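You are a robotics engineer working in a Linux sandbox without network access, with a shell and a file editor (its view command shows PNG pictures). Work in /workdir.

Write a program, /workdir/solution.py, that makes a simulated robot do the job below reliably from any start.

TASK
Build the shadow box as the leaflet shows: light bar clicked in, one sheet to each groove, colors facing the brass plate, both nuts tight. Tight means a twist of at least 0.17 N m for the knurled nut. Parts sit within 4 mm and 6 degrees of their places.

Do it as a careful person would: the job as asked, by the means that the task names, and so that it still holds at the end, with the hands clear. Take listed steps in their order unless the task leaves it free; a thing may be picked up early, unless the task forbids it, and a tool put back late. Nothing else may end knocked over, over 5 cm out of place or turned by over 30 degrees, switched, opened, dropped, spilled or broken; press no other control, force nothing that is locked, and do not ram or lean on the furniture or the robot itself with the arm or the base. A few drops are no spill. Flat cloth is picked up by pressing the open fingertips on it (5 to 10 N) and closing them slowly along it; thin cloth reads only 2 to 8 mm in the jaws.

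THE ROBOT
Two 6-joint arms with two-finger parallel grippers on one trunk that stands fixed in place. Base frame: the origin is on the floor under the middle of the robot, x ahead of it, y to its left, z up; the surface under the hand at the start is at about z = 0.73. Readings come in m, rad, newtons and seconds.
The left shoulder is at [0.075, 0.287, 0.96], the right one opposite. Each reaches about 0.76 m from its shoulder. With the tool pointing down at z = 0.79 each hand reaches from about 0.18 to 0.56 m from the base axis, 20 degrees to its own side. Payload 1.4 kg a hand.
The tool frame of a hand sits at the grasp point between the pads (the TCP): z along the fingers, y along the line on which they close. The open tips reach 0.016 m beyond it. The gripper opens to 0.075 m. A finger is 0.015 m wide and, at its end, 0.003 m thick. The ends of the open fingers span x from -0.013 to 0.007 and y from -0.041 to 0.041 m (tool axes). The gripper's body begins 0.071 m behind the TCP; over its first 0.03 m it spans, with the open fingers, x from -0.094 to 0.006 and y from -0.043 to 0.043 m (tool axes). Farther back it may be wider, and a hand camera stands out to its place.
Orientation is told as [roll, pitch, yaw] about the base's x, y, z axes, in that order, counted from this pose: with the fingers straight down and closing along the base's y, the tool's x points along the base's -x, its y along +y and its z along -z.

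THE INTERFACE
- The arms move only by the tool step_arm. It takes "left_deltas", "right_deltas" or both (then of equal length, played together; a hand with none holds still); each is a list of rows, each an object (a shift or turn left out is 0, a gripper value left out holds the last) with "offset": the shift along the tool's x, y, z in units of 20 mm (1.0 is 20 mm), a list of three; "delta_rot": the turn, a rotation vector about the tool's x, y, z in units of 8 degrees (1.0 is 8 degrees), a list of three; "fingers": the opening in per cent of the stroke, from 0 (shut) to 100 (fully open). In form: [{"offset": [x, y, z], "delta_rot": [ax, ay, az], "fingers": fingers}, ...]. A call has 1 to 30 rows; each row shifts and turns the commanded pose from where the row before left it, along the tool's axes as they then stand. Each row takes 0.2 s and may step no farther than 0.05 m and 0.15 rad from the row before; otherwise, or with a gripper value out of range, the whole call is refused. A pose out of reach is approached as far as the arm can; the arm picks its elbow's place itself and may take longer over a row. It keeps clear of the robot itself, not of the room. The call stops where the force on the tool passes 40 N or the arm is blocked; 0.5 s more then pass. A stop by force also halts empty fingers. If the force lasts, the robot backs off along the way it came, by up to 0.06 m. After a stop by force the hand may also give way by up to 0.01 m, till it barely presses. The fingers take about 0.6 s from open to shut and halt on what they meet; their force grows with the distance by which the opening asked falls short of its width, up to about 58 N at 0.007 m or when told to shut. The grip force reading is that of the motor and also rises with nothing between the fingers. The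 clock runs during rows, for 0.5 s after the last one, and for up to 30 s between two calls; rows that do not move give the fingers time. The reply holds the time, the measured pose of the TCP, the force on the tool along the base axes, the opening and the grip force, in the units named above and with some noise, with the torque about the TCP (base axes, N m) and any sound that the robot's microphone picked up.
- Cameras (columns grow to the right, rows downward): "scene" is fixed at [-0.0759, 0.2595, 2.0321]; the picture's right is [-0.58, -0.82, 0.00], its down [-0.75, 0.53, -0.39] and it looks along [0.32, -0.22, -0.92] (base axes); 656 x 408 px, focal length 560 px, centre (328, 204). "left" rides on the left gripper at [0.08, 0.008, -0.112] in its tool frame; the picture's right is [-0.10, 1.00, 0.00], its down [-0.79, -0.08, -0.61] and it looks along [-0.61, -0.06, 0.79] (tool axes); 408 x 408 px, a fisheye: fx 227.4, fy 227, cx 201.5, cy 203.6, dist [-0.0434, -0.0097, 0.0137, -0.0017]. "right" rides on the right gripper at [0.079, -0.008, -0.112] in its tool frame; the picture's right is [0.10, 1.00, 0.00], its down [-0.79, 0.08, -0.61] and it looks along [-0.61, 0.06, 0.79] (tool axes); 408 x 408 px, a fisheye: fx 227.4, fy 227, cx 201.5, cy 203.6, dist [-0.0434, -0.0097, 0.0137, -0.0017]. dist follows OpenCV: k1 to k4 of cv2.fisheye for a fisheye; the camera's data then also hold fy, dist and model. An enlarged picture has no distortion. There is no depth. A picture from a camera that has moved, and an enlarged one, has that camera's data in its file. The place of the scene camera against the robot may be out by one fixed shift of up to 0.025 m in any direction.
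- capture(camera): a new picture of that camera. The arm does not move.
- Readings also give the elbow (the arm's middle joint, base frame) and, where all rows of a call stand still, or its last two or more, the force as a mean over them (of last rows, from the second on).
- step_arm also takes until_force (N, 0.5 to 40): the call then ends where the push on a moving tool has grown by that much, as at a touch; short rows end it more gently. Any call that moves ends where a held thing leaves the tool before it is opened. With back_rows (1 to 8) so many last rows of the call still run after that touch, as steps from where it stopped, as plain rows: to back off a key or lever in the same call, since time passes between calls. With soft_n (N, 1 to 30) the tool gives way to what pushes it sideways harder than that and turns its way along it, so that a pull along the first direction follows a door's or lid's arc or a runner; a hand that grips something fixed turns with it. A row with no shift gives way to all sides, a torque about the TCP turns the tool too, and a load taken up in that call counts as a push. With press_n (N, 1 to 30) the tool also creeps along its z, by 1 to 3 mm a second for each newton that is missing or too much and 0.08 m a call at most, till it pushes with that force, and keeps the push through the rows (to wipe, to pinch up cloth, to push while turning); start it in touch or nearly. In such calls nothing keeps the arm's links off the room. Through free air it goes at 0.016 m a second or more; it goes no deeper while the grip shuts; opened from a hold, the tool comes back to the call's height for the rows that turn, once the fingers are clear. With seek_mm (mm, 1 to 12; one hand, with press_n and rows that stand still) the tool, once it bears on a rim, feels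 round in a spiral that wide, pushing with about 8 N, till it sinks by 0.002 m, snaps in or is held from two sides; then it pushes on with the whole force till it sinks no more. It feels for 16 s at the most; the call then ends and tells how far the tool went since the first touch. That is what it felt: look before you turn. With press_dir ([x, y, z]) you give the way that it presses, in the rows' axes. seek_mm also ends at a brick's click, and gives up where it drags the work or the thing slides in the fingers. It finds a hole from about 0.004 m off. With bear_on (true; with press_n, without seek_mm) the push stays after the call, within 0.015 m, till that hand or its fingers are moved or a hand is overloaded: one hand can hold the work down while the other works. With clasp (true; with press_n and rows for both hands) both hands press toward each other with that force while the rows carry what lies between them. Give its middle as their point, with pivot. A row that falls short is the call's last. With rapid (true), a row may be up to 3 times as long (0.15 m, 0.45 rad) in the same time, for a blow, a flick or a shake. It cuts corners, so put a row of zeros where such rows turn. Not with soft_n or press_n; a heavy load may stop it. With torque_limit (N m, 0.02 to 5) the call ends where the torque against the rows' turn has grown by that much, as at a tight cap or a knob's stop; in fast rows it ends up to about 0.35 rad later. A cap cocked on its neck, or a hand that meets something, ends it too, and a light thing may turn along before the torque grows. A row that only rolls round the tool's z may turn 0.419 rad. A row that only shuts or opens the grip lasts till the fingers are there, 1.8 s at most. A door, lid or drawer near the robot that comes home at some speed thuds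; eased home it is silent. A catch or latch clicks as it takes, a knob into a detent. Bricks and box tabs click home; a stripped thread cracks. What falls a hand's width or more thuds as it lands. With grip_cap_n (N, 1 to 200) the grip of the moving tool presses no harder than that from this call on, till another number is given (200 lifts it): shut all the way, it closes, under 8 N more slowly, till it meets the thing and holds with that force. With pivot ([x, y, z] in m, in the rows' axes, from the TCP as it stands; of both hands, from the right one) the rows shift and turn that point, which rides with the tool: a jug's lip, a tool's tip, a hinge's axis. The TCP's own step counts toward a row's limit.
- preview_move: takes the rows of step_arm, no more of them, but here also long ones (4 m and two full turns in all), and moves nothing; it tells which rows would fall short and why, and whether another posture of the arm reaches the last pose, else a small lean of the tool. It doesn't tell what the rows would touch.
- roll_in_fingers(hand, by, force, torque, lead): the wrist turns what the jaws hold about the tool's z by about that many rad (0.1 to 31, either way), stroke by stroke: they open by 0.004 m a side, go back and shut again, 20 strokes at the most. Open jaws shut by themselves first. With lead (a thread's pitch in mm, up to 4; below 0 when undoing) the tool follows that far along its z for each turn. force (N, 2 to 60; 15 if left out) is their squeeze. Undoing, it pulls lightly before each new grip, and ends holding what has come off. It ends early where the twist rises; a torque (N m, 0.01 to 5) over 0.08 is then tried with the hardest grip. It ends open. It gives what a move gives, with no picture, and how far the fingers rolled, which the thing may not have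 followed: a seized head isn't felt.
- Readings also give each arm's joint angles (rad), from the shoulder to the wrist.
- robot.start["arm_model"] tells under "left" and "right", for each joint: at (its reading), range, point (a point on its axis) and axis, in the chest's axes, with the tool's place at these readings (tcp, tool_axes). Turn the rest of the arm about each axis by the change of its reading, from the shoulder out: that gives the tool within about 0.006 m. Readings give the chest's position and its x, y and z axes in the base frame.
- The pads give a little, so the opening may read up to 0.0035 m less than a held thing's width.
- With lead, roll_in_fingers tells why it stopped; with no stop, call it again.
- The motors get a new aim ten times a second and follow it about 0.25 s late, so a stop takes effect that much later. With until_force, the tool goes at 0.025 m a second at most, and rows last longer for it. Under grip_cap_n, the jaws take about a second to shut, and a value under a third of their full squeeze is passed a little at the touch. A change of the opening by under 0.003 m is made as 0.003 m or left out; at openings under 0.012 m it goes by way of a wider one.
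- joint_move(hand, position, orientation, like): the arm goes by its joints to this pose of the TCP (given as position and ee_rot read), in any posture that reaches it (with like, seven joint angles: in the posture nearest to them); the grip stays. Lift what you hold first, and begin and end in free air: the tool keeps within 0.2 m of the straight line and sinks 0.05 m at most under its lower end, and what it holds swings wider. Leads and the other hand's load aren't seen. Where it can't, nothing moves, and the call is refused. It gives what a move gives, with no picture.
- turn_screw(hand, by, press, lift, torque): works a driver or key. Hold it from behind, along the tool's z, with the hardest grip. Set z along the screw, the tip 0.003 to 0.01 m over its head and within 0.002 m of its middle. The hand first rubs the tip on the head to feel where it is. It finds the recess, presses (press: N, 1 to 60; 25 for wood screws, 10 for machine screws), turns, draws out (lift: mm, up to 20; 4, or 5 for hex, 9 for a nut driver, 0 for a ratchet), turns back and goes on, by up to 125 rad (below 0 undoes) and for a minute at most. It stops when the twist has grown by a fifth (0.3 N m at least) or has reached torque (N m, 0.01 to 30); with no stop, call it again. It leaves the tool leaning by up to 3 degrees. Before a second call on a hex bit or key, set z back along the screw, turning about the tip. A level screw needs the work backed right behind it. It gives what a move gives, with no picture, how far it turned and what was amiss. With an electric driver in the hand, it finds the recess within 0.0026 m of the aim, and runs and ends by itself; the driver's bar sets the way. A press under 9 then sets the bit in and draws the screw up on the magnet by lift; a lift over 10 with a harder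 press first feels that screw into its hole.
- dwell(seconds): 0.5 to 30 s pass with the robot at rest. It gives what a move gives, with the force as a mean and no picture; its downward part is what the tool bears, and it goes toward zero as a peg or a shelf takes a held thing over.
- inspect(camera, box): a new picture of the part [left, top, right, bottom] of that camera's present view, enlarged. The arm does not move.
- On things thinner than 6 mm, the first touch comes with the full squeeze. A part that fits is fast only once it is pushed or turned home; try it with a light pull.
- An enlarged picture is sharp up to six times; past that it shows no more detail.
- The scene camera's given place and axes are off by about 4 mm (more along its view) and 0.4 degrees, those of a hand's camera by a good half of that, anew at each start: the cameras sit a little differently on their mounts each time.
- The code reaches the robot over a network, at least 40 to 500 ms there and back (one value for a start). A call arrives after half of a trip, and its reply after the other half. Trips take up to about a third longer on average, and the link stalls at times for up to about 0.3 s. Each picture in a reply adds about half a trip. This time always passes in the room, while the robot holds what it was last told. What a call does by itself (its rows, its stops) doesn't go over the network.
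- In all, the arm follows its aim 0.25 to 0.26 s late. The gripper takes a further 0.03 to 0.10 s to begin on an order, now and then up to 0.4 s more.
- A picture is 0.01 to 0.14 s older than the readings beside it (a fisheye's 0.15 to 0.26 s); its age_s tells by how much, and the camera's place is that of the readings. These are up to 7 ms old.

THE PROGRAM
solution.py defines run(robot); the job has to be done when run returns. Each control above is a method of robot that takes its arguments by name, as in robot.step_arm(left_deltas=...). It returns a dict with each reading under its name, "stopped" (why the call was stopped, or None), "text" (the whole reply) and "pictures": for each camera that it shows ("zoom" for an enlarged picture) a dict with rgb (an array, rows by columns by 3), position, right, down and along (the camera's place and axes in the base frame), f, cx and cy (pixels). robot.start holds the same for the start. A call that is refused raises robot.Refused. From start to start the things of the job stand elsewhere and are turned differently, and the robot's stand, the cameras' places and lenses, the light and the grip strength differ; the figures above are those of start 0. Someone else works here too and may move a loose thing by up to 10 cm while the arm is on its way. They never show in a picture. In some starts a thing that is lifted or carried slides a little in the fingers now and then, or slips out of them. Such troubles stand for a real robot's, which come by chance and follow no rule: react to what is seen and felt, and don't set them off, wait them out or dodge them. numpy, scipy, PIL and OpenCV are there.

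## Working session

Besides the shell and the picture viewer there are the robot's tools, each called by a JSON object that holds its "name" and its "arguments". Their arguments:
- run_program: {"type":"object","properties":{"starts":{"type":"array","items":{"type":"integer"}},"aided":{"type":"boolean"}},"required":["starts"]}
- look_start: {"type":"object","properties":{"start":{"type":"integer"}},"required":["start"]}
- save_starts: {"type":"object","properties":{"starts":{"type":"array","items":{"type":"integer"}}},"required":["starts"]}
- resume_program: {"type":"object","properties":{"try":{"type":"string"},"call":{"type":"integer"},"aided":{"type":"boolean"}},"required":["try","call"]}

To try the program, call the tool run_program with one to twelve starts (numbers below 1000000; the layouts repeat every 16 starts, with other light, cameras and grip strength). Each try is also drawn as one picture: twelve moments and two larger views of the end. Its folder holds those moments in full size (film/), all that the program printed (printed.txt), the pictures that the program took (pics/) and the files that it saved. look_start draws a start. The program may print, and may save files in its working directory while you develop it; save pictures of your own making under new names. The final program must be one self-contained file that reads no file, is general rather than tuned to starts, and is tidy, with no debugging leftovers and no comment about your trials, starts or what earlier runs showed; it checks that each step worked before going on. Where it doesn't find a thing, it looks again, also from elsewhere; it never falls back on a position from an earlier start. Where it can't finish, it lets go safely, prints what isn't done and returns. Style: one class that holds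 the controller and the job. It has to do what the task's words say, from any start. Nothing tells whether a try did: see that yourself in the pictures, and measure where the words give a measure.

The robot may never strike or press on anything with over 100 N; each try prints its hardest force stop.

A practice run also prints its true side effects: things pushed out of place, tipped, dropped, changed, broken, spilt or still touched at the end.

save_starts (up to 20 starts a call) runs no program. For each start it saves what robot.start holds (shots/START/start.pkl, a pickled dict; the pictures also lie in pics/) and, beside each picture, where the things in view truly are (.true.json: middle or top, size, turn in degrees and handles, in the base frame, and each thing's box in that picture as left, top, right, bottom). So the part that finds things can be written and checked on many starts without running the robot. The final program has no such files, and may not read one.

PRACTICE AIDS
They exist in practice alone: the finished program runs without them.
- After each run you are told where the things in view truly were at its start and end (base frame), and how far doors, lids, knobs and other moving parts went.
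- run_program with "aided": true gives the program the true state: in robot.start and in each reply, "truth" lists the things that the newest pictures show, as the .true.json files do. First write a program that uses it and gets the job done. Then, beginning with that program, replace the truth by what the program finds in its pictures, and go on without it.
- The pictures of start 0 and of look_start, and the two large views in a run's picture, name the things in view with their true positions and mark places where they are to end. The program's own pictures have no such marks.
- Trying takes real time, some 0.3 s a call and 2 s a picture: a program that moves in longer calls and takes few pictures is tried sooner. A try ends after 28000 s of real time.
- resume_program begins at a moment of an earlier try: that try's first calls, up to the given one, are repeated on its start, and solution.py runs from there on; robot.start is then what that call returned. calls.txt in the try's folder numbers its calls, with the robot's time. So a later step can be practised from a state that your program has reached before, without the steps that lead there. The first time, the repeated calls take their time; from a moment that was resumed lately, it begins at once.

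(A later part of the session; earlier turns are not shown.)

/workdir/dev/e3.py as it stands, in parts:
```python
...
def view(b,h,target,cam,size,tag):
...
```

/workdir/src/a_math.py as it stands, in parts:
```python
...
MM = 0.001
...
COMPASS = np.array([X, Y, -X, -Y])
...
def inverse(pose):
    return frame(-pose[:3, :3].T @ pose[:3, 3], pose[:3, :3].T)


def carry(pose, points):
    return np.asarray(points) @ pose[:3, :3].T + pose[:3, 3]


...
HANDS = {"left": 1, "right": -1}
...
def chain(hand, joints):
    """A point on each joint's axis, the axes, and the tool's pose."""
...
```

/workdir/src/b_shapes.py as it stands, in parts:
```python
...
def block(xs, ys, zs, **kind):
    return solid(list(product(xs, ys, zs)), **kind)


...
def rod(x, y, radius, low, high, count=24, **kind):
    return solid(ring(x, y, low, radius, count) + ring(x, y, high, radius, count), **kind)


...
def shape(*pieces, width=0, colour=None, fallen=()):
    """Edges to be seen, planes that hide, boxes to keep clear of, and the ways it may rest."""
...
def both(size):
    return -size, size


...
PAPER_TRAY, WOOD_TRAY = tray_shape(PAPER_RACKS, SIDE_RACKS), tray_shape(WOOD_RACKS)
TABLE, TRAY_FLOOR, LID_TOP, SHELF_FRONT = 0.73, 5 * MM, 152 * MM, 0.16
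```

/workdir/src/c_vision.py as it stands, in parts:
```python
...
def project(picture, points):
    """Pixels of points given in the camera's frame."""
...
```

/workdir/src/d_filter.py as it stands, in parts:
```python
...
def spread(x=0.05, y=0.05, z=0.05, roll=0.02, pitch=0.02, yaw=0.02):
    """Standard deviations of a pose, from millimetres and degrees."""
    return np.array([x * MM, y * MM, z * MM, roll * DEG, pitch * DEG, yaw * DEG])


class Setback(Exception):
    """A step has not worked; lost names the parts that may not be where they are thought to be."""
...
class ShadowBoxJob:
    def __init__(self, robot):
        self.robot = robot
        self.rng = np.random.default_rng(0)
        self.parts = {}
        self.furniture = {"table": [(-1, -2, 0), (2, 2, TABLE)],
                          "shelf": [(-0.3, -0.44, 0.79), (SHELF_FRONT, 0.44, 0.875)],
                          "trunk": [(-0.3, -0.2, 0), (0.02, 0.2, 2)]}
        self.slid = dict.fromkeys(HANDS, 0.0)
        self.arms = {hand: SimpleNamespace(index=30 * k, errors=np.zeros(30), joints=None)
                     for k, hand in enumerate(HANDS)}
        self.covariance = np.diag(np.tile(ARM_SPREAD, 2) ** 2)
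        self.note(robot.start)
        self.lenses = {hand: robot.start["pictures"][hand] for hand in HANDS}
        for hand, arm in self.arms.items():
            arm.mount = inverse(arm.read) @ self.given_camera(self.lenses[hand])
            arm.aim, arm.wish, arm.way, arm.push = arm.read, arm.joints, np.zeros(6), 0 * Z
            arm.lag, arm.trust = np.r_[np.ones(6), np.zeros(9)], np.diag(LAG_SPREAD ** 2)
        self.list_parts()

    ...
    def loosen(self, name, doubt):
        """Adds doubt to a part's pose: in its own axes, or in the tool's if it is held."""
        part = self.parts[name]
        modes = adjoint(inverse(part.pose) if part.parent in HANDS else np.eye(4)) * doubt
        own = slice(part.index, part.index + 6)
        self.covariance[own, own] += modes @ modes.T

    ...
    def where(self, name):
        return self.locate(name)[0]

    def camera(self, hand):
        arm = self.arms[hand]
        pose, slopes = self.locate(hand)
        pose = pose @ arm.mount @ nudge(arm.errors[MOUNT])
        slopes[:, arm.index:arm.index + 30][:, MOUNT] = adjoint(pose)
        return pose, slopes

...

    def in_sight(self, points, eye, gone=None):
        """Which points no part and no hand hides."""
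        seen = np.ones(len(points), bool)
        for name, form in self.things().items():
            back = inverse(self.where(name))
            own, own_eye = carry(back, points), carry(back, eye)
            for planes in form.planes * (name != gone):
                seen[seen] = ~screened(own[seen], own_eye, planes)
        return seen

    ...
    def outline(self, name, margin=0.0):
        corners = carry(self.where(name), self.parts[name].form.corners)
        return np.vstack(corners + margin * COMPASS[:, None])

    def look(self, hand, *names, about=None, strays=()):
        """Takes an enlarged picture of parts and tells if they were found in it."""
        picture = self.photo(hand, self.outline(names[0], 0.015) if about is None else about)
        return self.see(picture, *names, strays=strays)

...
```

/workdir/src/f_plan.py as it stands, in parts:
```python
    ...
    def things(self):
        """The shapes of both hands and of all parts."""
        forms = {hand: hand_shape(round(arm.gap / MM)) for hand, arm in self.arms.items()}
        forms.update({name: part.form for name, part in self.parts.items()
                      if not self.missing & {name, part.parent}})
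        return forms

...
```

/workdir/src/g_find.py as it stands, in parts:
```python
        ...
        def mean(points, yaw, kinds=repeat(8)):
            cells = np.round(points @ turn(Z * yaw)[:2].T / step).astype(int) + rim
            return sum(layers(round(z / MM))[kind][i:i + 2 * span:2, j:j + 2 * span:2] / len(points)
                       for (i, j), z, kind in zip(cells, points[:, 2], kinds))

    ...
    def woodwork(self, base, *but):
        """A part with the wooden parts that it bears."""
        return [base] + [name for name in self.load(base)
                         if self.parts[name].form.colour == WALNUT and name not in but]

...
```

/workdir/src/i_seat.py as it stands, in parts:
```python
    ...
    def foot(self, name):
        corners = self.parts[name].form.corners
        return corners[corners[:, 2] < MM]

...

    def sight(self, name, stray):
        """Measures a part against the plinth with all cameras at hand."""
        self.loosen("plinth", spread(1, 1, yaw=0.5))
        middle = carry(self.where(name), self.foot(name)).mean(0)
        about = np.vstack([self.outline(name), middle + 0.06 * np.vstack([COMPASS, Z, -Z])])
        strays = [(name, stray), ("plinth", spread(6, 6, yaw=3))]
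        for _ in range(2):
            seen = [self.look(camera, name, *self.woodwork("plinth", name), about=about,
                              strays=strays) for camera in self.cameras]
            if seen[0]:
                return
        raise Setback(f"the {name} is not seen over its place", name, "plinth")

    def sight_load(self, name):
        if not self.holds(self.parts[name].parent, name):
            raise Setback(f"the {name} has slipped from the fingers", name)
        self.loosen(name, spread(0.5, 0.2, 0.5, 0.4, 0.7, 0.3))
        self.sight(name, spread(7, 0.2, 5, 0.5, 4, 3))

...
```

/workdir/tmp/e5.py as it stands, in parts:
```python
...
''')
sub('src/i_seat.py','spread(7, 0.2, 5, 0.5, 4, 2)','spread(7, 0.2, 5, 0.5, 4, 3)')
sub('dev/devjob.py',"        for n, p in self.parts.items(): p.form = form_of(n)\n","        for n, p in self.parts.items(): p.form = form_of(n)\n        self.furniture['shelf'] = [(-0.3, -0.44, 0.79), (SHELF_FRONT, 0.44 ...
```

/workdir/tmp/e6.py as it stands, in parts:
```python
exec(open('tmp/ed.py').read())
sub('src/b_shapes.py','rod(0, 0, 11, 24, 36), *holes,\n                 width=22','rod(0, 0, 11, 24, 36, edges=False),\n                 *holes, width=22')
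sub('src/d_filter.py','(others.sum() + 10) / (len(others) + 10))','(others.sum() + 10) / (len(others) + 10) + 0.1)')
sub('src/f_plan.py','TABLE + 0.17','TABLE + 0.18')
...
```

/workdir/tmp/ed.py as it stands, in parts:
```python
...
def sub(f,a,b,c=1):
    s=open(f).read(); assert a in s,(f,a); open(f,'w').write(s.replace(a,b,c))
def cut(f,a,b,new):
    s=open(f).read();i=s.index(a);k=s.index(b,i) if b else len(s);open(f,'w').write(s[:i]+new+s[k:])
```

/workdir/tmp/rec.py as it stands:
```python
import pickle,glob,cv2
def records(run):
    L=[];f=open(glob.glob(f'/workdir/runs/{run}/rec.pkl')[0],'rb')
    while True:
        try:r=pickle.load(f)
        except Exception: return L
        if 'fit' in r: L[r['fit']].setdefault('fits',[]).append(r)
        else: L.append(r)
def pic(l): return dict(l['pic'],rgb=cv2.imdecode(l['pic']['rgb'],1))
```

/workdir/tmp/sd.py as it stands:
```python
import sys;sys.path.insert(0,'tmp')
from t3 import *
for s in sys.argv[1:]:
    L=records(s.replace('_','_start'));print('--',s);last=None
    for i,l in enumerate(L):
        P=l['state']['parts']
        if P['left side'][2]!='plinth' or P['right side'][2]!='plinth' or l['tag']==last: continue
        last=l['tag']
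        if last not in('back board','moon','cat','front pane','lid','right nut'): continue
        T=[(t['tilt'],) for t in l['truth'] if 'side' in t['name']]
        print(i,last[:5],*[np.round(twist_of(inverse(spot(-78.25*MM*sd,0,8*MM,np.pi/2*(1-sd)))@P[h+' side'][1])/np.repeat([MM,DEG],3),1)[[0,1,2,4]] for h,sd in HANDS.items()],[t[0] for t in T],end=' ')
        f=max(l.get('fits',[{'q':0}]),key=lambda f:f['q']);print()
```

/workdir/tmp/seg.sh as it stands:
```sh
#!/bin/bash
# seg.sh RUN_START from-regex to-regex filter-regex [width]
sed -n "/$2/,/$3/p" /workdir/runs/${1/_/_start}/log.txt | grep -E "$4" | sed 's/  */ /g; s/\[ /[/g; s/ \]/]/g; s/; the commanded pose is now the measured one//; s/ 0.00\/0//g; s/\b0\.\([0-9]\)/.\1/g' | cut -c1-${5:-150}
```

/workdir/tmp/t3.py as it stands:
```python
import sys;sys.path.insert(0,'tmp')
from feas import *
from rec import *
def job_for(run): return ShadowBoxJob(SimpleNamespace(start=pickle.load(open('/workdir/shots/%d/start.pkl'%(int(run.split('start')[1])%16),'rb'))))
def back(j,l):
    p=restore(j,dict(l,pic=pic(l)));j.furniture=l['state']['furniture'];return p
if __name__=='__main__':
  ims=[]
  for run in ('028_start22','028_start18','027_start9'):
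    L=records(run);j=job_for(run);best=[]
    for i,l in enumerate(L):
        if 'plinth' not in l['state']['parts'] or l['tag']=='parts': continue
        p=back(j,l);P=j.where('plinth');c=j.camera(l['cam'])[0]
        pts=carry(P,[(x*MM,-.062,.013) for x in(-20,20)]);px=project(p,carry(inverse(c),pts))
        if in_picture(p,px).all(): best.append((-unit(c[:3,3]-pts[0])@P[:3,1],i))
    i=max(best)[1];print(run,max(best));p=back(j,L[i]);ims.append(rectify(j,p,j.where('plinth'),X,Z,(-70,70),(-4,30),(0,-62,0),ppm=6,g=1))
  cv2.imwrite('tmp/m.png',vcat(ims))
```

```bash
cd /workdir && python3 tmp/w.py 3 1.2 039_37=123:125 && tmp/seg.sh 039_37 'slide in the fir' 'pick.134' 'see|rel|off|grip|watch' 170 | tail -40; python3 tmp/sd.py 039_37 039_23 039_26
```

```text
 grip left 20.0 -> 19.7 (0 N)
 see[119] left q0.77 n187 s0.4 squirrel [1.7 -0. -.2] [.04 -.02 -.01] 
 see[120] left q0.71/.76 n183 s0.5 squirrel [.5 -.5 -.1] [-.05 -.01 -.18] 
 grip left .0 -> 1.4 (57 N)
 truth#346 squirrel paper-cut [237 228 911 -90 2]
 truth#347 squirrel paper-cut [279 -84 963 -91 0]
 grip right 75.0 -> 75.1 (0 N)
 watch right True 35
 see[121] right q0.71/.71/.66/.72 n576 s1.4 squirrel [.1 -1.1 -.2] [.06 -.35 -.01]; plinth [1.1 -1.4 -1.7] [.09 -.47 -.14] .91/173 .61/48 .77/271 .22/84
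 rel [1.3 .1 150.6] [.06 .01 .05]
 see[122] left q0.71/.72/.68/.72 n579 s1.0 squirrel [1.1 -.2 .2] [-.16 -.14 .3]; plinth [1.7 -1.2 .3] [-.21 -.12 .38] .85/150 .93/104 .83/124 .44/201
 rel [1.1 .4 150.5] [.11 -.01 -.03]
 truth#353 squirrel paper-cut [278 -83 933 -91 1]
 see[123] right q0.63/.64/.64/.64 n816 s1.4 squirrel [.3 .1 -.5] [.07 .09 .1]; plinth [.5 -0. -.1] [.04 0. -.09] .78/248 .43/72 .76/352 .22/144
 rel [-.8 -.4 121.1] [-.38 .34 .26]
 see[124] left q0.64/.65/.66/.65 n655 s1.0 squirrel [-.1 0. .4] [-0. -.03 -.06]; plinth [-.5 .9 .2] [.08 .02 .17] .86/150 .89/109 .75/166 .35/230
 rel [-.4 -1.1 121.2] [-.46 .3 .04]
 off squirrel [.4 -.1 1.2] [.07 -.1 0.]
 truth#357 squirrel paper-cut [278 -83 919 -91 0]
 off squirrel [-.1 -.4 106.9] [.01 0. -0.]
 truth#358 squirrel paper-cut [279 -84 910 -91 0]
 off squirrel [.8 -.1 98.] [.11 -.11 .04]
 truth#359 squirrel paper-cut [278 -83 888 -91 0]
 off squirrel [.4 -.2 76.] [.1 -0. .06]
 truth#360 squirrel paper-cut [279 -83 813 -91 0]
 off squirrel [.2 .3 .8] [-.02 .15 0.]
 see[125] right q0.39/.39/.39/.39 n1134 s1.0 FAIL squirrel [0. -0. 0.] [-0. -0. -0.]; plinth [-0. 0. 0.] [0. 0. 0.] .88/116 .07/362 .69/415 .14/241
 see[126] left q0.65/.66/.66/.66 n675 s1.5 squirrel [.1 -1.5 -0.] [-.71 -.04 -.18]; plinth [-.7 -.2 -.6] [-.11 .21 .19] .97/53 .57/165 .78/301 .41/156
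 rel [.9 -1.1 1.3] [-.62 -.1 -.36]
 see[127] right q0.39/.40/.38/.40 n1136 s0.7 FAIL squirrel [-0. 0. 0.] [0. 0. -0.]; plinth [0. 0. 0.] [0. -0. 0.] .88/117 .07/362 .69/416 .15/241
 see[128] left q0.65/.66/.66/.66 n683 s0.6 squirrel [.1 -.1 -0.] [-.04 -.05 .02]; plinth [-0. -.1 -0.] [-.03 .01 0.] .97/54 .58/168 .78/305 .42/156
 rel [1. -1.1 1.3] [-.64 -.16 -.34]
!! squirrel: the squirrel is not seen over its place @fit_sheet>leave>sight_load>sight
== before recovery ('squirrel', 'plinth'): checkpoint 365 t=654 cpu=62
-- 039_37
87 back  [0. 0. 0. 0.] [-0.1 -0.1 -0.1 -2.2] [0, 0] 
99 moon [ 0.1 -0.1 -0.3 -0.4] [-0.5  0.1 -0.3 -1.8] [0, 0] 
-- 039_23
132 back  [-0. -0.  0. -0.] [0.  0.2 0.2 0.1] [0, 0] 
146 moon [-0.1 -0.2  0.3  0.2] [ 0.3  0.1  0.1 -0. ] [0, 0] 
208 cat [ 0.2 -0.1  0.5  0. ] [ 0.5  0.3  0.3 -0.1] [0, 0] 
224 front [ 0.2 -0.1  0.4  0. ] [ 0.5  0.2  0.3 -0.1] [0, 0] 
234 lid [ 0.2 -0.1  0.4  0. ] [ 0.5  0.2  0.3 -0.1] [0, 0] 
-- 039_26
127 back  [ 0.  0. -0. -0.] [-0.   0.1  0.1 -0.1] [0, 0] 
137 moon [ 0.2 -0.4  0.  -2.2] [ 0.1 -0.2 -0.1  0. ] [0, 0] 
169 cat [-0.2 -0.5 -0.4 -1.5] [ 0.2 -0.1  0.  -0. ] [0, 0] 
201 front [-0.2 -0.4 -0.4 -1.3] [ 0.2 -0.   0.  -0. ] [0, 0] 
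221 lid [-0.1 -0.4 -0.5 -1.2] [ 0.2 -0.   0.   0. ] [0] 
```

View /workdir/tmp/m.png

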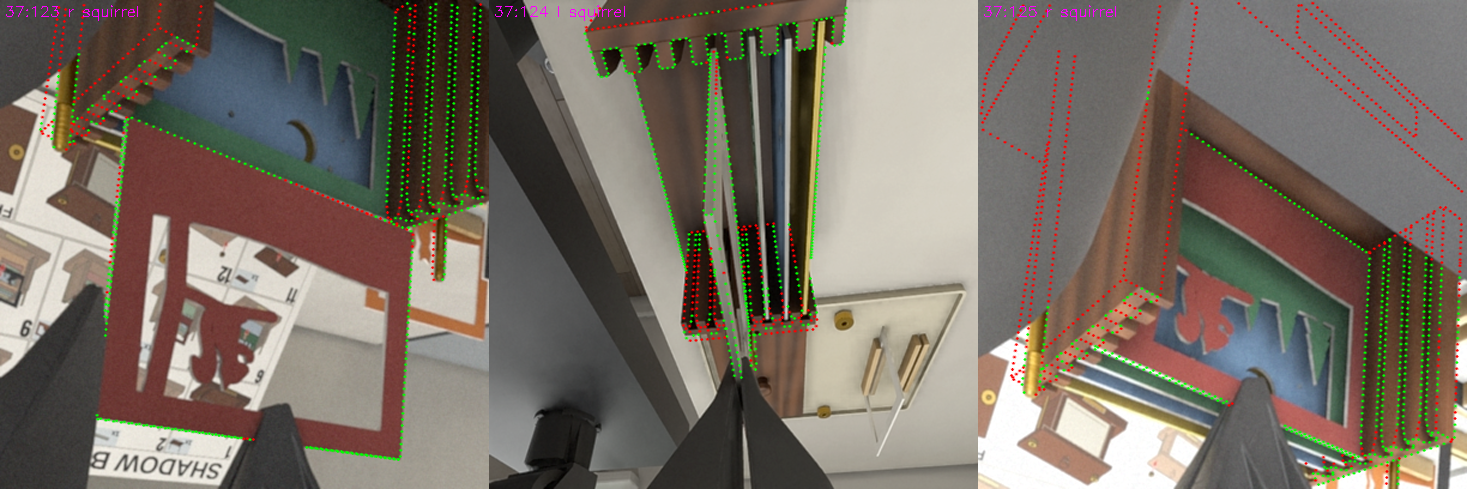

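```bash
cd /workdir && cat tmp/t3.py tmp/rec.py; cat > tmp/oc.py <<'E'
import sys;sys.path.insert(0,'tmp')
from t3 import *
ims=[]
for run,i in (('039_start37',125),('039_start37',123)):
    L=records(run);l=L[i];j=job_for(l);p=pic(l);cam=j.camera(l['cam'])[0];print(cam[:3,3], [np.round(chain(h,j.arms[h].joints)[0],3).tolist() for h in HANDS])
    im=cv2.resize(p['rgb'][...,::-1],None,fx=1.5,fy=1.5)
    def dots(P,c):
        a=carry(inverse(cam),P);a=a[a[:,2]>0.01]
        for q in project(p,a)*1.5:
            if abs(q).max()<2000: cv2.circle(im,(int(q[0]),int(q[1])),2,c,-1)
    dots(np.linspace((0.16,-.44,.875),(0.16,.44,.875),200),(0,0,255))
    dots(np.linspace((0.14,-.44,.875),(0.14,.44,.875),200),(0,255,255))
    for h in HANDS:
        P=chain(h,j.arms[h].joints)[0];dots(np.linspace(P[:4],P[1:5],40).reshape(-1,3),(255,0,0))
    ims.append(cv2.resize(im,(600,600)))
cv2.imwrite('tmp/m.png',np.hstack(ims))
E
python3 tmp/oc.py
```

```text
import sys;sys.path.insert(0,'tmp')
from feas import *
from rec import *
def job_for(run): return ShadowBoxJob(SimpleNamespace(start=pickle.load(open('/workdir/shots/%d/start.pkl'%(int(run.split('start')[1])%16),'rb'))))
def back(j,l):
    p=restore(j,dict(l,pic=pic(l)));j.furniture=l['state']['furniture'];return p
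if __name__=='__main__':
  ims=[]
  for run in ('028_start22','028_start18','027_start9'):
    L=records(run);j=job_for(run);best=[]
    for i,l in enumerate(L):
        if 'plinth' not in l['state']['parts'] or l['tag']=='parts': continue
        p=back(j,l);P=j.where('plinth');c=j.camera(l['cam'])[0]
        pts=carry(P,[(x*MM,-.062,.013) for x in(-20,20)]);px=project(p,carry(inverse(c),pts))
        if in_picture(p,px).all(): best.append((-unit(c[:3,3]-pts[0])@P[:3,1],i))
    i=max(best)[1];print(run,max(best));p=back(j,L[i]);ims.append(rectify(j,p,j.where('plinth'),X,Z,(-70,70),(-4,30),(0,-62,0),ppm=6,g=1))
  cv2.imwrite('tmp/m.png',vcat(ims))
import pickle,glob,cv2
def records(run):
    L=[];f=open(glob.glob(f'/workdir/runs/{run}/rec.pkl')[0],'rb')
    while True:
        try:r=pickle.load(f)
        except Exception: return L
        if 'fit' in r: L[r['fit']].setdefault('fits',[]).append(r)
        else: L.append(r)
def pic(l): return dict(l['pic'],rgb=cv2.imdecode(l['pic']['rgb'],1))Traceback (most recent call last):
  File "/workdir/tmp/oc.py", line 5, in <module>
    L=records(run);l=L[i];j=job_for(l);p=pic(l);cam=j.camera(l['cam'])[0];print(cam[:3,3], [np.round(chain(h,j.arms[h].joints)[0],3).tolist() for h in HANDS])
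                            ~~~~~~~^^^
  File "/workdir/tmp/t3.py", line 4, in job_for
    def job_for(run): return ShadowBoxJob(SimpleNamespace(start=pickle.load(open('/workdir/shots/%d/start.pkl'%(int(run.split('start')[1])%16),'rb'))))
                                                                                                                    ^^^^^^^^^
AttributeError: 'dict' object has no attribute 'split'
```

View /workdir/tmp/m.png

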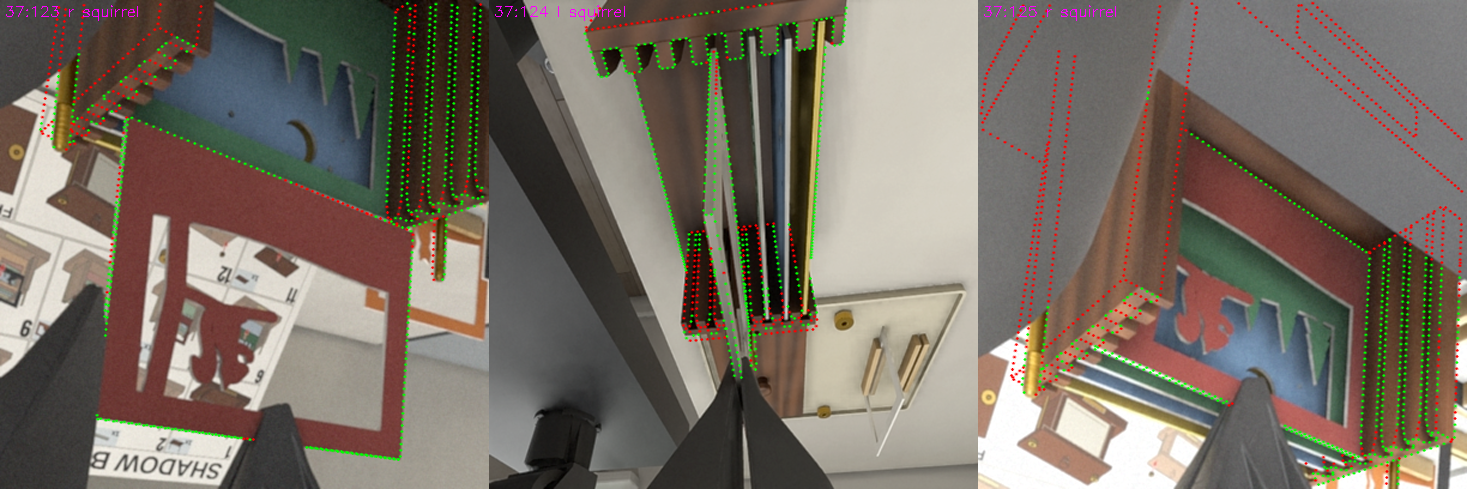

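```bash
cd /workdir && sed -i 's/j=job_for(l);p=pic(l);/j=job_for(run);p=back(j,l);/' tmp/oc.py && python3 tmp/oc.py
```

```text
[ 0.02 -0.27  1.02] [[[0.06, 0.3, 0.96], [0.07, 0.283, 0.96], [0.144, 0.161, 1.182], [0.269, -0.047, 1.114], [0.28, -0.066, 1.043], [0.28, -0.066, 1.043]], [[0.06, -0.3, 0.96], [0.059, -0.28, 0.96], [0.069, -0.504, 1.099], [0.059, -0.276, 1.208], [0.057, -0.245, 1.141], [0.057, -0.245, 1.141]]]
[ 0.02 -0.27  1.02] [[[0.06, 0.3, 0.96], [0.07, 0.283, 0.96], [0.142, 0.165, 1.185], [0.271, -0.046, 1.234], [0.282, -0.064, 1.163], [0.282, -0.064, 1.163]], [[0.06, -0.3, 0.96], [0.059, -0.28, 0.96], [0.069, -0.504, 1.099], [0.059, -0.277, 1.208], [0.058, -0.245, 1.141], [0.058, -0.245, 1.141]]]
```

View /workdir/tmp/m.png

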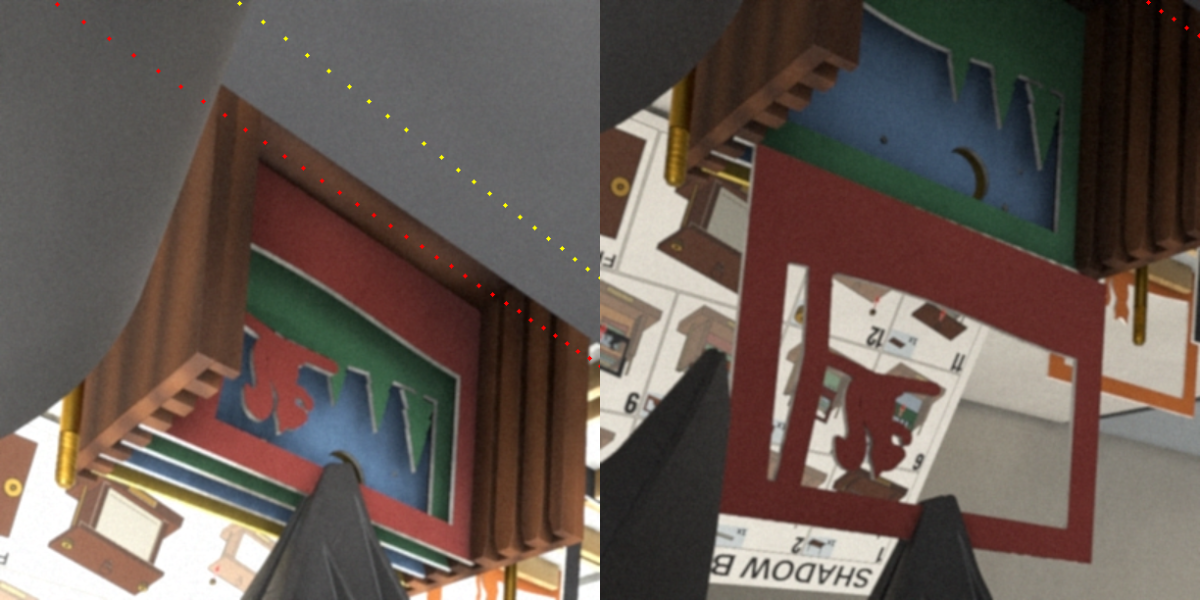

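```bash
cd /workdir && for s in 039_24 039_25 039_32 037_19 039_23; do echo "-- $s"; tmp/seg.sh $s 'slide in the front pane: check' 'before recov' 'off lid|rel|truth.* lid|move.*right' 150 | awk '/before recov/{exit} {print}' | grep -B12 -m1 -A6 -E 'off lid \[[^]]* ([0-9]|1[0-9])\.[0-9]?\]' | tail -14; done
```

```text
-- 039_24
 move#507 right rows 5 at [285 -22 936] lag [.2 -.1 -.8 .1 -0. -.1] F [2. 2.5 -1.4] Tz .04 gap 22.9
 off lid [0. .2 -.8] [.03 .12 -.08]
 truth#508 shadow box lid [296 -25 910 -91 0]
 move#508 right rows 7 at [284 -21 928] lag [-.3 .5 1.1 .2 -.1 0.] F [.6 .1 -1.9] Tz .01 gap 22.9
 off lid [-.6 -.3 21.1] [.14 .24 .03]
 truth#509 shadow box lid [296 -25 901 -91 0]
 move#509 right rows 2 at [284 -21 920] lag [-.1 .7 .9 .1 -0. .1] F [.9 .6 -1.6] Tz .02 gap 22.9
 off lid [-.8 -.2 12.9] [.02 .12 .09]
 move#510 right rows 2 at [284 -21 917] lag [-.2 .7 10.2 .1 -.1 .1] F [2.3 3.1 7.4] Tz -.08 gap 22.9
 off lid [-.7 -.1 10.1] [.14 .12 .09]
 move#511 right rows 3 at [284 -21 917] lag [-.6 .6 9.7 .1 -.6 .1] F [1. 1.9 8.6] Tz .00 gap 22.9
 off lid [-.7 -.3 9.7] [.55 .14 .09]
 rel [-.1 .1 10.7] [.58 -.05 .01]
 rel [.9 .5 11.1] [.61 -.07 .05]
-- 039_25
 move#510 right rows 7 at [285 -11 938] lag [-1.3 -.5 -.2 -.3 .3 -.1] F [2.2 2.6 -2.1] Tz -.02 gap 22.8
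 rel [1.1 -3.2 31.] [.78 1.28 .89]
 rel [1.3 -3.1 30.9] [.84 1.27 .88]
 move#513 right rows 5 at [285 -9 937] lag [-1.5 -.7 -.5 0. -0. -0.] F [-2.2 -2.7 -1.7] Tz .04 gap 22.8
 off lid [.7 -1.5 -.5] [.01 .02 -.05]
 truth#514 shadow box lid [280 -3 908 -89 0]
 move#514 right rows 7 at [286 -9 926] lag [-.4 -.5 -.6 -.1 .2 -.2] F [0. .9 -.3] Tz .01 gap 22.8
 off lid [.6 -.5 19.4] [-.23 -.14 -.22]
 truth#515 shadow box lid [280 -2 900 -89 0]
 move#515 right rows 2 at [286 -8 919] lag [-.7 .2 -.2 -.2 .3 -.1] F [.2 -.2 -.2] Tz -.03 gap 22.8
 off lid [-.1 -.9 11.8] [-.29 -.2 -.11]
 truth#516 shadow box lid [280 -2 894 -89 3]
 move#516 right rows 3 at [286 -8 912] lag [-.6 0. 5. -.1 .2 -.2] F [.4 -.4 1.8] Tz .06 gap 22.8
 off lid [.1 -.7 5.] [-.23 -.14 -.23]
-- 039_32
 rel [-1. .1 36.6] [.04 .13 -.27]
 rel [-1.1 0. 36.6] [.04 .12 -.27]
 truth#513 shadow box lid [293 -24 918 -89 0]
 move#513 right rows 5 at [287 -28 937] lag [.5 -.1 -.5 0. -.1 -0.] F [.5 .9 -3.6] Tz -.03 gap 22.8
 off lid [.1 .5 -.5] [.07 .03 -.04]
 truth#514 shadow box lid [292 -24 909 -89 1]
 move#514 right rows 8 at [286 -28 927] lag [-.1 -.3 -.2 0. -.1 .1] F [.1 .9 -1.1] Tz .00 gap 22.8
 off lid [.3 -.1 19.8] [.06 .03 .14]
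 truth#515 shadow box lid [292 -24 901 -89 1]
 move#515 right rows 2 at [286 -28 919] lag [-.4 .1 -.1 .1 -.2 .1] F [.7 .2 -1.2] Tz -.02 gap 22.8
 off lid [-.1 -.3 11.9] [.19 .13 .13]
 truth#516 shadow box lid [292 -24 894 -89 3]
 move#516 right rows 2 at [286 -28 912] lag [-.2 .4 4.7 .2 -.3 .1] F [1.1 1.8 4.] Tz -.02 gap 22.8
 off lid [-.5 -.1 4.7] [.31 .23 .13]
-- 037_19
 move#502 right rows 4 at [283 -38 939] lag [.2 .4 -.1 0. -.2 0.] F [-.9 -.7 -1.9] Tz -.04 gap 22.7
 off lid [-.4 .3 -.1] [.14 .03 .01]
 truth#503 shadow box lid [286 -32 911 90 2]
 move#503 right rows 8 at [283 -38 931] lag [.2 .3 2.2 .1 -.3 0.] F [.3 .4 -.2] Tz -.01 gap 22.7
 off lid [-.3 .4 22.2] [.25 .15 .01]
 truth#504 shadow box lid [286 -31 905 90 4]
 move#504 right rows 2 at [284 -37 925] lag [.8 1.3 3.8 .4 -.4 .1] F [-.4 0. -.5] Tz .04 gap 22.7
 off lid [-1.5 .9 15.8] [.34 .39 .07]
 truth#505 shadow box lid [286 -31 894 90 3]
 move#505 right rows 3 at [284 -37 913] lag [.7 1.4 4.3 .3 -.3 .1] F [1.1 .5 3.] Tz -.01 gap 22.7
 off lid [-1.6 .8 4.3] [.29 .28 .12]
 move#506 right rows 3 at [284 -37 913] lag [.7 1.3 3.9 .4 -.2 .1] F [.8 .9 6.] Tz .01 gap 22.7
 off lid [-1.5 .8 3.9] [.23 .4 .07]
 rel [.7 1.2 4.5] [.19 -3.06 .19]
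-- 039_23
 rel [1.3 -.1 64.1] [-.04 -.36 .44]
 rel [1.3 -.1 64.] [.01 -.36 .45]
 truth#713 shadow box lid [286 -70 923 -90 0]
 move#713 right rows 7 at [286 -76 942] lag [.8 0. .1 -.1 -.2 -.3] F [-.1 -.5 -1.3] Tz .00 gap 22.8
 rel [-.2 -.1 35.5] [-.22 .18 -.14]
 rel [-.1 -0. 35.6] [-.22 .16 -.14]
 move#716 right rows 4 at [287 -77 938] lag [.8 -.3 1.2 -.2 .1 .1] F [-.4 -.2 -1.6] Tz -.04 gap 22.8
 off lid [-.5 -.8 1.2] [.07 .19 .09]
 truth#717 shadow box lid [285 -70 908 -90 0]
 move#717 right rows 8 at [287 -77 927] lag [.2 -.8 -.3 0. 0. .1] F [0. -.2 -1.4] Tz -.01 gap 22.8
 off lid [-.8 -.2 19.7] [.05 -.04 .1]
 truth#718 shadow box lid [285 -69 899 -90 0]
 move#718 right rows 2 at [287 -77 918] lag [.4 -.4 -.5 0. 0. -0.] F [-.6 .4 -1.6] Tz .00 gap 22.8
 off lid [-.4 -.3 11.5] [.05 -.04 -.02]
```

```bash
cd /workdir && tmp/seg.sh 039_23 'slide in the back board: check' 'slide in the moon: check' 'see|rel|off|grip|watch|!!|truth' 150 | head -70; for s in 27 28 29 30 31; do tmp/seg.sh 039_$s 'slide in the front pane: check' 'put on the lid' 'off lid' | tail -4 | tr '\n' ' '; echo; done
```

```text
 grip left 20.0 -> 20.1 (0 N)
 see[146] left q0.74/.75 n226 s0.8 moon [2. -1.4 -.3] [-.26 -.08 -.33] 
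 see[147] left q0.77 n172 s1.0 moon [-.2 .2 0.] [.06 -.16 .3] 
 grip left .0 -> 1.5 (52 N)
 truth#412 moon paper-cut [335 248 912 -86 1]
 truth#413 moon paper-cut [311 -67 962 -90 0]
 grip right 75.0 -> 75.0 (0 N)
 watch right True 35
 see[148] right q0.80 n571 s3.4 moon [-2.8 2. -2.6] [-.06 -.5 -.09]; plinth [1.9 1.9 -4.6] [-.04 -.6 .16] .83/217 .36/28 .83/262 .76/64
 rel [-1.7 -2.4 150.2] [.04 .34 -.14]
 see[149] left q0.73/.73/.65/.73 n712 s1.4 moon [-.7 .6 -.7] [.27 .1 .17]; plinth [-.7 .6 -.6] [.06 .02 -.05] .78/162 .85/177 .60/128 .68/245
 rel [-1.8 -2.3 150.2] [.25 .41 .09]
 truth#418 moon paper-cut [311 -70 935 -91 0]
 see[150] right q0.78 n777 s2.5 moon [.6 -1.7 -.4] [-.4 .19 -.06]; plinth [-.2 .3 -.1] [.08 .04 .22] .80/235 .50/53 .80/352 .81/137
 rel [.4 -2.1 122.2] [-.53 .21 -.3]
 see[151] left q0.74/.75/.75/.75 n776 s1.2 moon [-.1 .9 .1] [.4 -.06 .09]; plinth [.2 .8 .1] [.01 -.12 .01] .82/159 .83/187 .66/166 .71/264
 rel [.4 -2. 122.2] [-.14 .26 -.22]
 truth#421 moon paper-cut [313 -69 929 -91 0]
 off moon [-.5 -.3 -.3] [-.02 -.15 .05]
 truth#422 moon paper-cut [313 -69 919 -91 0]
 off moon [-.4 -.1 106.6] [-.07 -.04 .03]
 truth#423 moon paper-cut [313 -69 909 -91 0]
 off moon [-.7 -.3 96.6] [-.01 -.04 .05]
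 truth#424 moon paper-cut [313 -69 888 -91 0]
 off moon [-.2 .1 75.7] [0. -.16 -0.]
 truth#425 moon paper-cut [313 -70 814 -91 0]
 off moon [-.2 -.9 .8] [.03 -.07 -.06]
 see[152] right q0.71/.70/.33/.70 n1068 s1.9 moon [.2 -.3 1.1] [-.25 -.03 .01]; plinth [-.2 -.5 .1] [-.02 -.02 .04] .78/104 .55/301 .77/417 .75/246
 rel [.2 -.7 1.9] [-.21 -.08 -.09]
 see[153] left q0.75/.76/.31/.76 n753 s1.4 moon [-.2 .2 0.] [-.04 .05 .15]; plinth [-.6 -.7 .6] [.01 -.01 -.01] .87/67 .77/214 .79/209 .68/263
 rel [.7 .2 1.3] [-.25 -.01 .07]
 off moon [.7 .2 1.3] [-.25 -.01 .07]
 grip left 7.0 -> 6.9 (0 N)
 see[154] right q0.72/.73/.73/.73 n1086 s1.5 moon [.6 .1 .1] [-.23 .06 -.16]; plinth [.6 .1 -.2] [-.02 -.06 -.09] .89/121 .56/301 .77/418 .79/246
 rel [0. 0. .3] [-.21 .12 -.07]
 see[155] left q0.58/.57/.73/.58 n927 s1.7 moon [-1.1 2. 5.7] [.57 -.76 -.02]; plinth [-.8 1. .2] [-.06 -.02 .1] .87/143 .75/256 .70/207 .65/321
 rel [-.2 1. 5.9] [.42 -.62 -.19]
 off moon [-.2 1. 5.9] [.42 -.62 -.19]
!! moon: the moon is not in its place @fit_sheet>leave>confirm
 grip left 20.0 -> 19.8 (0 N)
 see[156] left q0.81 n148 s0.8 moon [-.3 .7 2.2] [0. -.27 .24] 
 see[157] left q0.81 n139 s1.0 moon [-.8 -.8 .4] [-.03 .01 -.05] 
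 grip left .0 -> .0 (41 N)
 grip left 20.0 -> 20.1 (0 N)
!! moon: the fingers have missed the moon @fit_sheet>take>take_hold
 grip right .0 -> .0 (40 N)
 grip right 75.0 -> 75.0 (0 N)
 watch right True 0
 grip left 20.0 -> 20.1 (0 N)
 see[161] left q0.83 n150 s0.8 moon [-1.6 -1.5 1.] [.13 .07 -.2] 
 see[162] left q0.79 n136 s1.4 moon [.5 .6 .8] [.09 .09 .19] 
 grip left .0 -> .0 (40 N)
 grip left 20.0 -> 20.1 (0 N)
!! moon: the fingers have missed the moon @fit_sheet>take>take_hold
 grip right .0 -> .0 (36 N)
 grip right 75.0 -> 75.0 (0 N)
 watch right True 0
 grip left 20.0 -> 20.1 (0 N)
 see[166] left q0.81 n151 s1.1 moon [-1.1 -.5 .9] [.23 .02 -.18] 
 see[167] left q0.77 n146 s1.9 moon [-.3 1.9 .6] [.04 -.01 .18] 
 grip left .0 -> 1.2 (52 N)
 truth#487 moon paper-cut [313 -68 934 -90 1]
 truth#488 moon paper-cut [315 -71 951 -90 1]
 grip right 75.0 -> 75.0 (0 N)
 watch right True 35
 see[168] right q0.27/.29/.43/.24/.11/.14/.11/.08/.07/.08/.06/.05 n630 s2.7 FAIL moon [-0. 0. 0.] [0. -0. 0.]; plinth [-0. 0. 0.] [0. -0. 0.] .43/274 
 see[169] left q0.66/.51/.55/.65/.43/.45/.45/.58/.41/.37/.38/.40 n682 s2.8 moon [.6 1. -.6] [.14 -.2 -.11]; plinth [1.2 -2.9 -1.4] [-.24 -.01 -.03] .6
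 rel [-.1 2.7 150.4] [.48 -.21 .02]
 see[170] right q0.02/.14/.81 n580 s2.5 moon [2. .7 -12.3] [-.15 .54 .03]; plinth [.1 .6 -1.3] [-.13 -.22 .13] .83/225 .59/27 .83/264 .75/64
 rel [2.6 2.6 139.5] [.46 .55 -.08]
 off lid [.3 .3 .7] [.14 -.06 -.02]  off lid [.1 .2 -.5] [.09 .04 .1]  off lid [-.2 -.3 .2] [-.15 -0. .03]  off lid [-.1 -.4 .3] [-.15 .04 -.03] 
 off lid [.4 -.1 .2] [0. .07 -.19]  off lid [.2 -.2 -.2] [.05 -.04 -.08]  off lid [.4 -.1 .3] [.14 -.03 -.17]  off lid [.5 .4 1.] [.01 .16 -.23] 
 off lid [.7 1.1 1.3] [.33 .31 .2]  off lid [.5 .7 .9] [.33 .31 .03]  off lid [.2 .3 1.2] [.13 .05 .05]  off lid [-.1 .1 .4] [-.2 .07 .05] 
 off lid [.2 .5 -.1] [-.16 -.03 -.07]  off lid [.6 .7 -.6] [-.16 -.03 -.07]  off lid [-0. .5 .4] [-.23 .12 -.04]  off lid [-0. .1 .1] [-.19 -0. -.06] 
 off lid [.8 .1 .5] [.04 -.06 -.06]  off lid [.6 0. .3] [-.14 .03 .04]  off lid [.3 -.2 .5] [-.05 -.09 -.04]  off lid [.1 -.4 .1] [-.03 -.11 -.07] 
```

```bash
cd /workdir && python3 tmp/w.py 4 0.9 039_37=129:132; tmp/seg.sh 039_37 "checkpoint 365" 'pick.134' '.' 150 | head -20
```

```text
== before recovery ('squirrel', 'plinth'): checkpoint 365 t=654 cpu=62
 move#366 left rows 1 at [288 -80 870] lag [.8 .1 .1 -.1 0. .1] F [0. -.4 -.2] Tz -.01 gap 1.4
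 move#367 right rows 1 at [125 -194 995] lag [.3 -.4 .1 -0. -0. -0.] F [-.1 -.7 -.1] Tz -.02 gap 75.1
 pick[134] right plinth NONE .08 .08 .09 .08 .12 .09 .09 .07 .09 ev -115/-132
```

View /workdir/tmp/m.png

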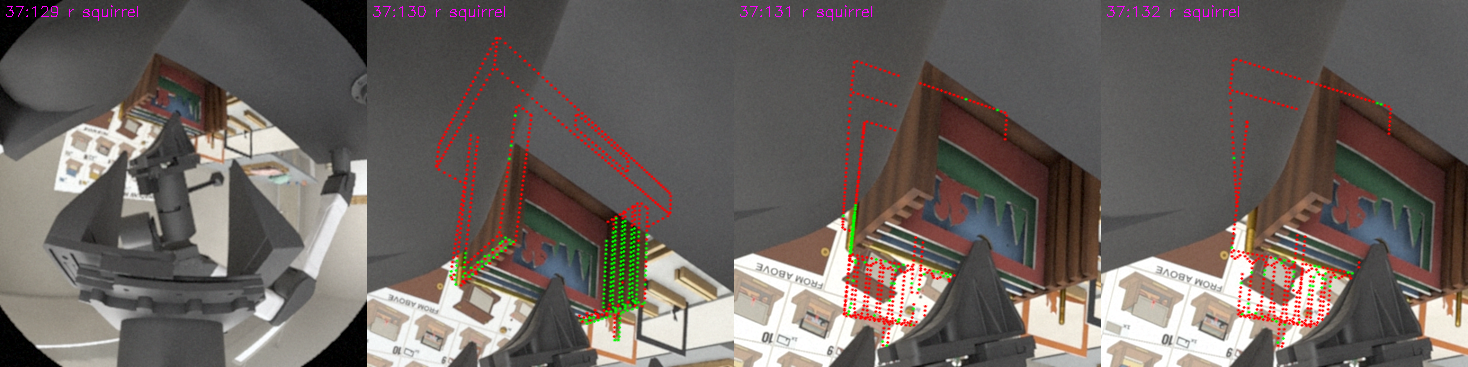

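```bash
cd /workdir && cp -r src tmp/src_039 && cat > tmp/e1.py <<'E'
exec(open('/workdir/tmp/ed.py').read())
sub('src/b_shapes.py','''TABLE, TRAY_FLOOR, LID_TOP, SHELF_FRONT = 0.73, 5 * MM, 152 * MM, 0.16''','''TABLE, TRAY_FLOOR, LID_TOP, SHELF_FRONT = 0.73, 5 * MM, 152 * MM, 0.16
# The shelf that the arms stand on, and their shoulders.
TRUNK = shape(block((-300, SHELF_FRONT / MM), both(440), (790, 875)),
              *[rod(60, y, 55, 875, 1000, 8) for y in both(300)])''')
sub('src/d_filter.py','''        """Which points no part and no hand hides."""
        seen = np.ones(len(points), bool)
        for name, form in self.things().items():''','''        """Which points neither a part nor the robot hides."""
        seen = np.ones(len(points), bool)
        for name, form in [(None, TRUNK), *self.things().items()]:''')
sub('src/d_filter.py','def in_sight(self, points, eye, gone=None):','def in_sight(self, points, eye, gone=""):')
sub('src/d_filter.py','''"shelf": [(-0.3, -0.44, 0.79), (SHELF_FRONT, 0.44, 0.875)],''','''"shelf": TRUNK.boxes[0],''')
cut('src/i_seat.py','    def sight(self, name, stray):','    def sight_load','''    def sight(self, name, stray, cameras):
        """Measures a part against the plinth; of two cameras the first has the better view."""
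        self.loosen("plinth", spread(1, 1, yaw=0.5))
        middle = carry(self.where(name), self.foot(name)).mean(0)
        about = np.vstack([self.outline(name), middle + 0.06 * np.vstack([COMPASS, Z, -Z])])
        names = [name, *self.woodwork("plinth", name)]
        strays = [(name, stray), ("plinth", spread(6, 6, yaw=3))]
        for camera in cameras[:1] * 2 + self.cameras[1:]:
            if self.look(camera, *names, about=about, strays=strays):
                for other in cameras[cameras.index(camera) + 1:] if camera in cameras else []:
                    self.look(other, *names, about=about)
                return
        raise Setback(f"the {name} is not seen over its place", name, "plinth")

''')
E
echo
```

```text
(no output)
```

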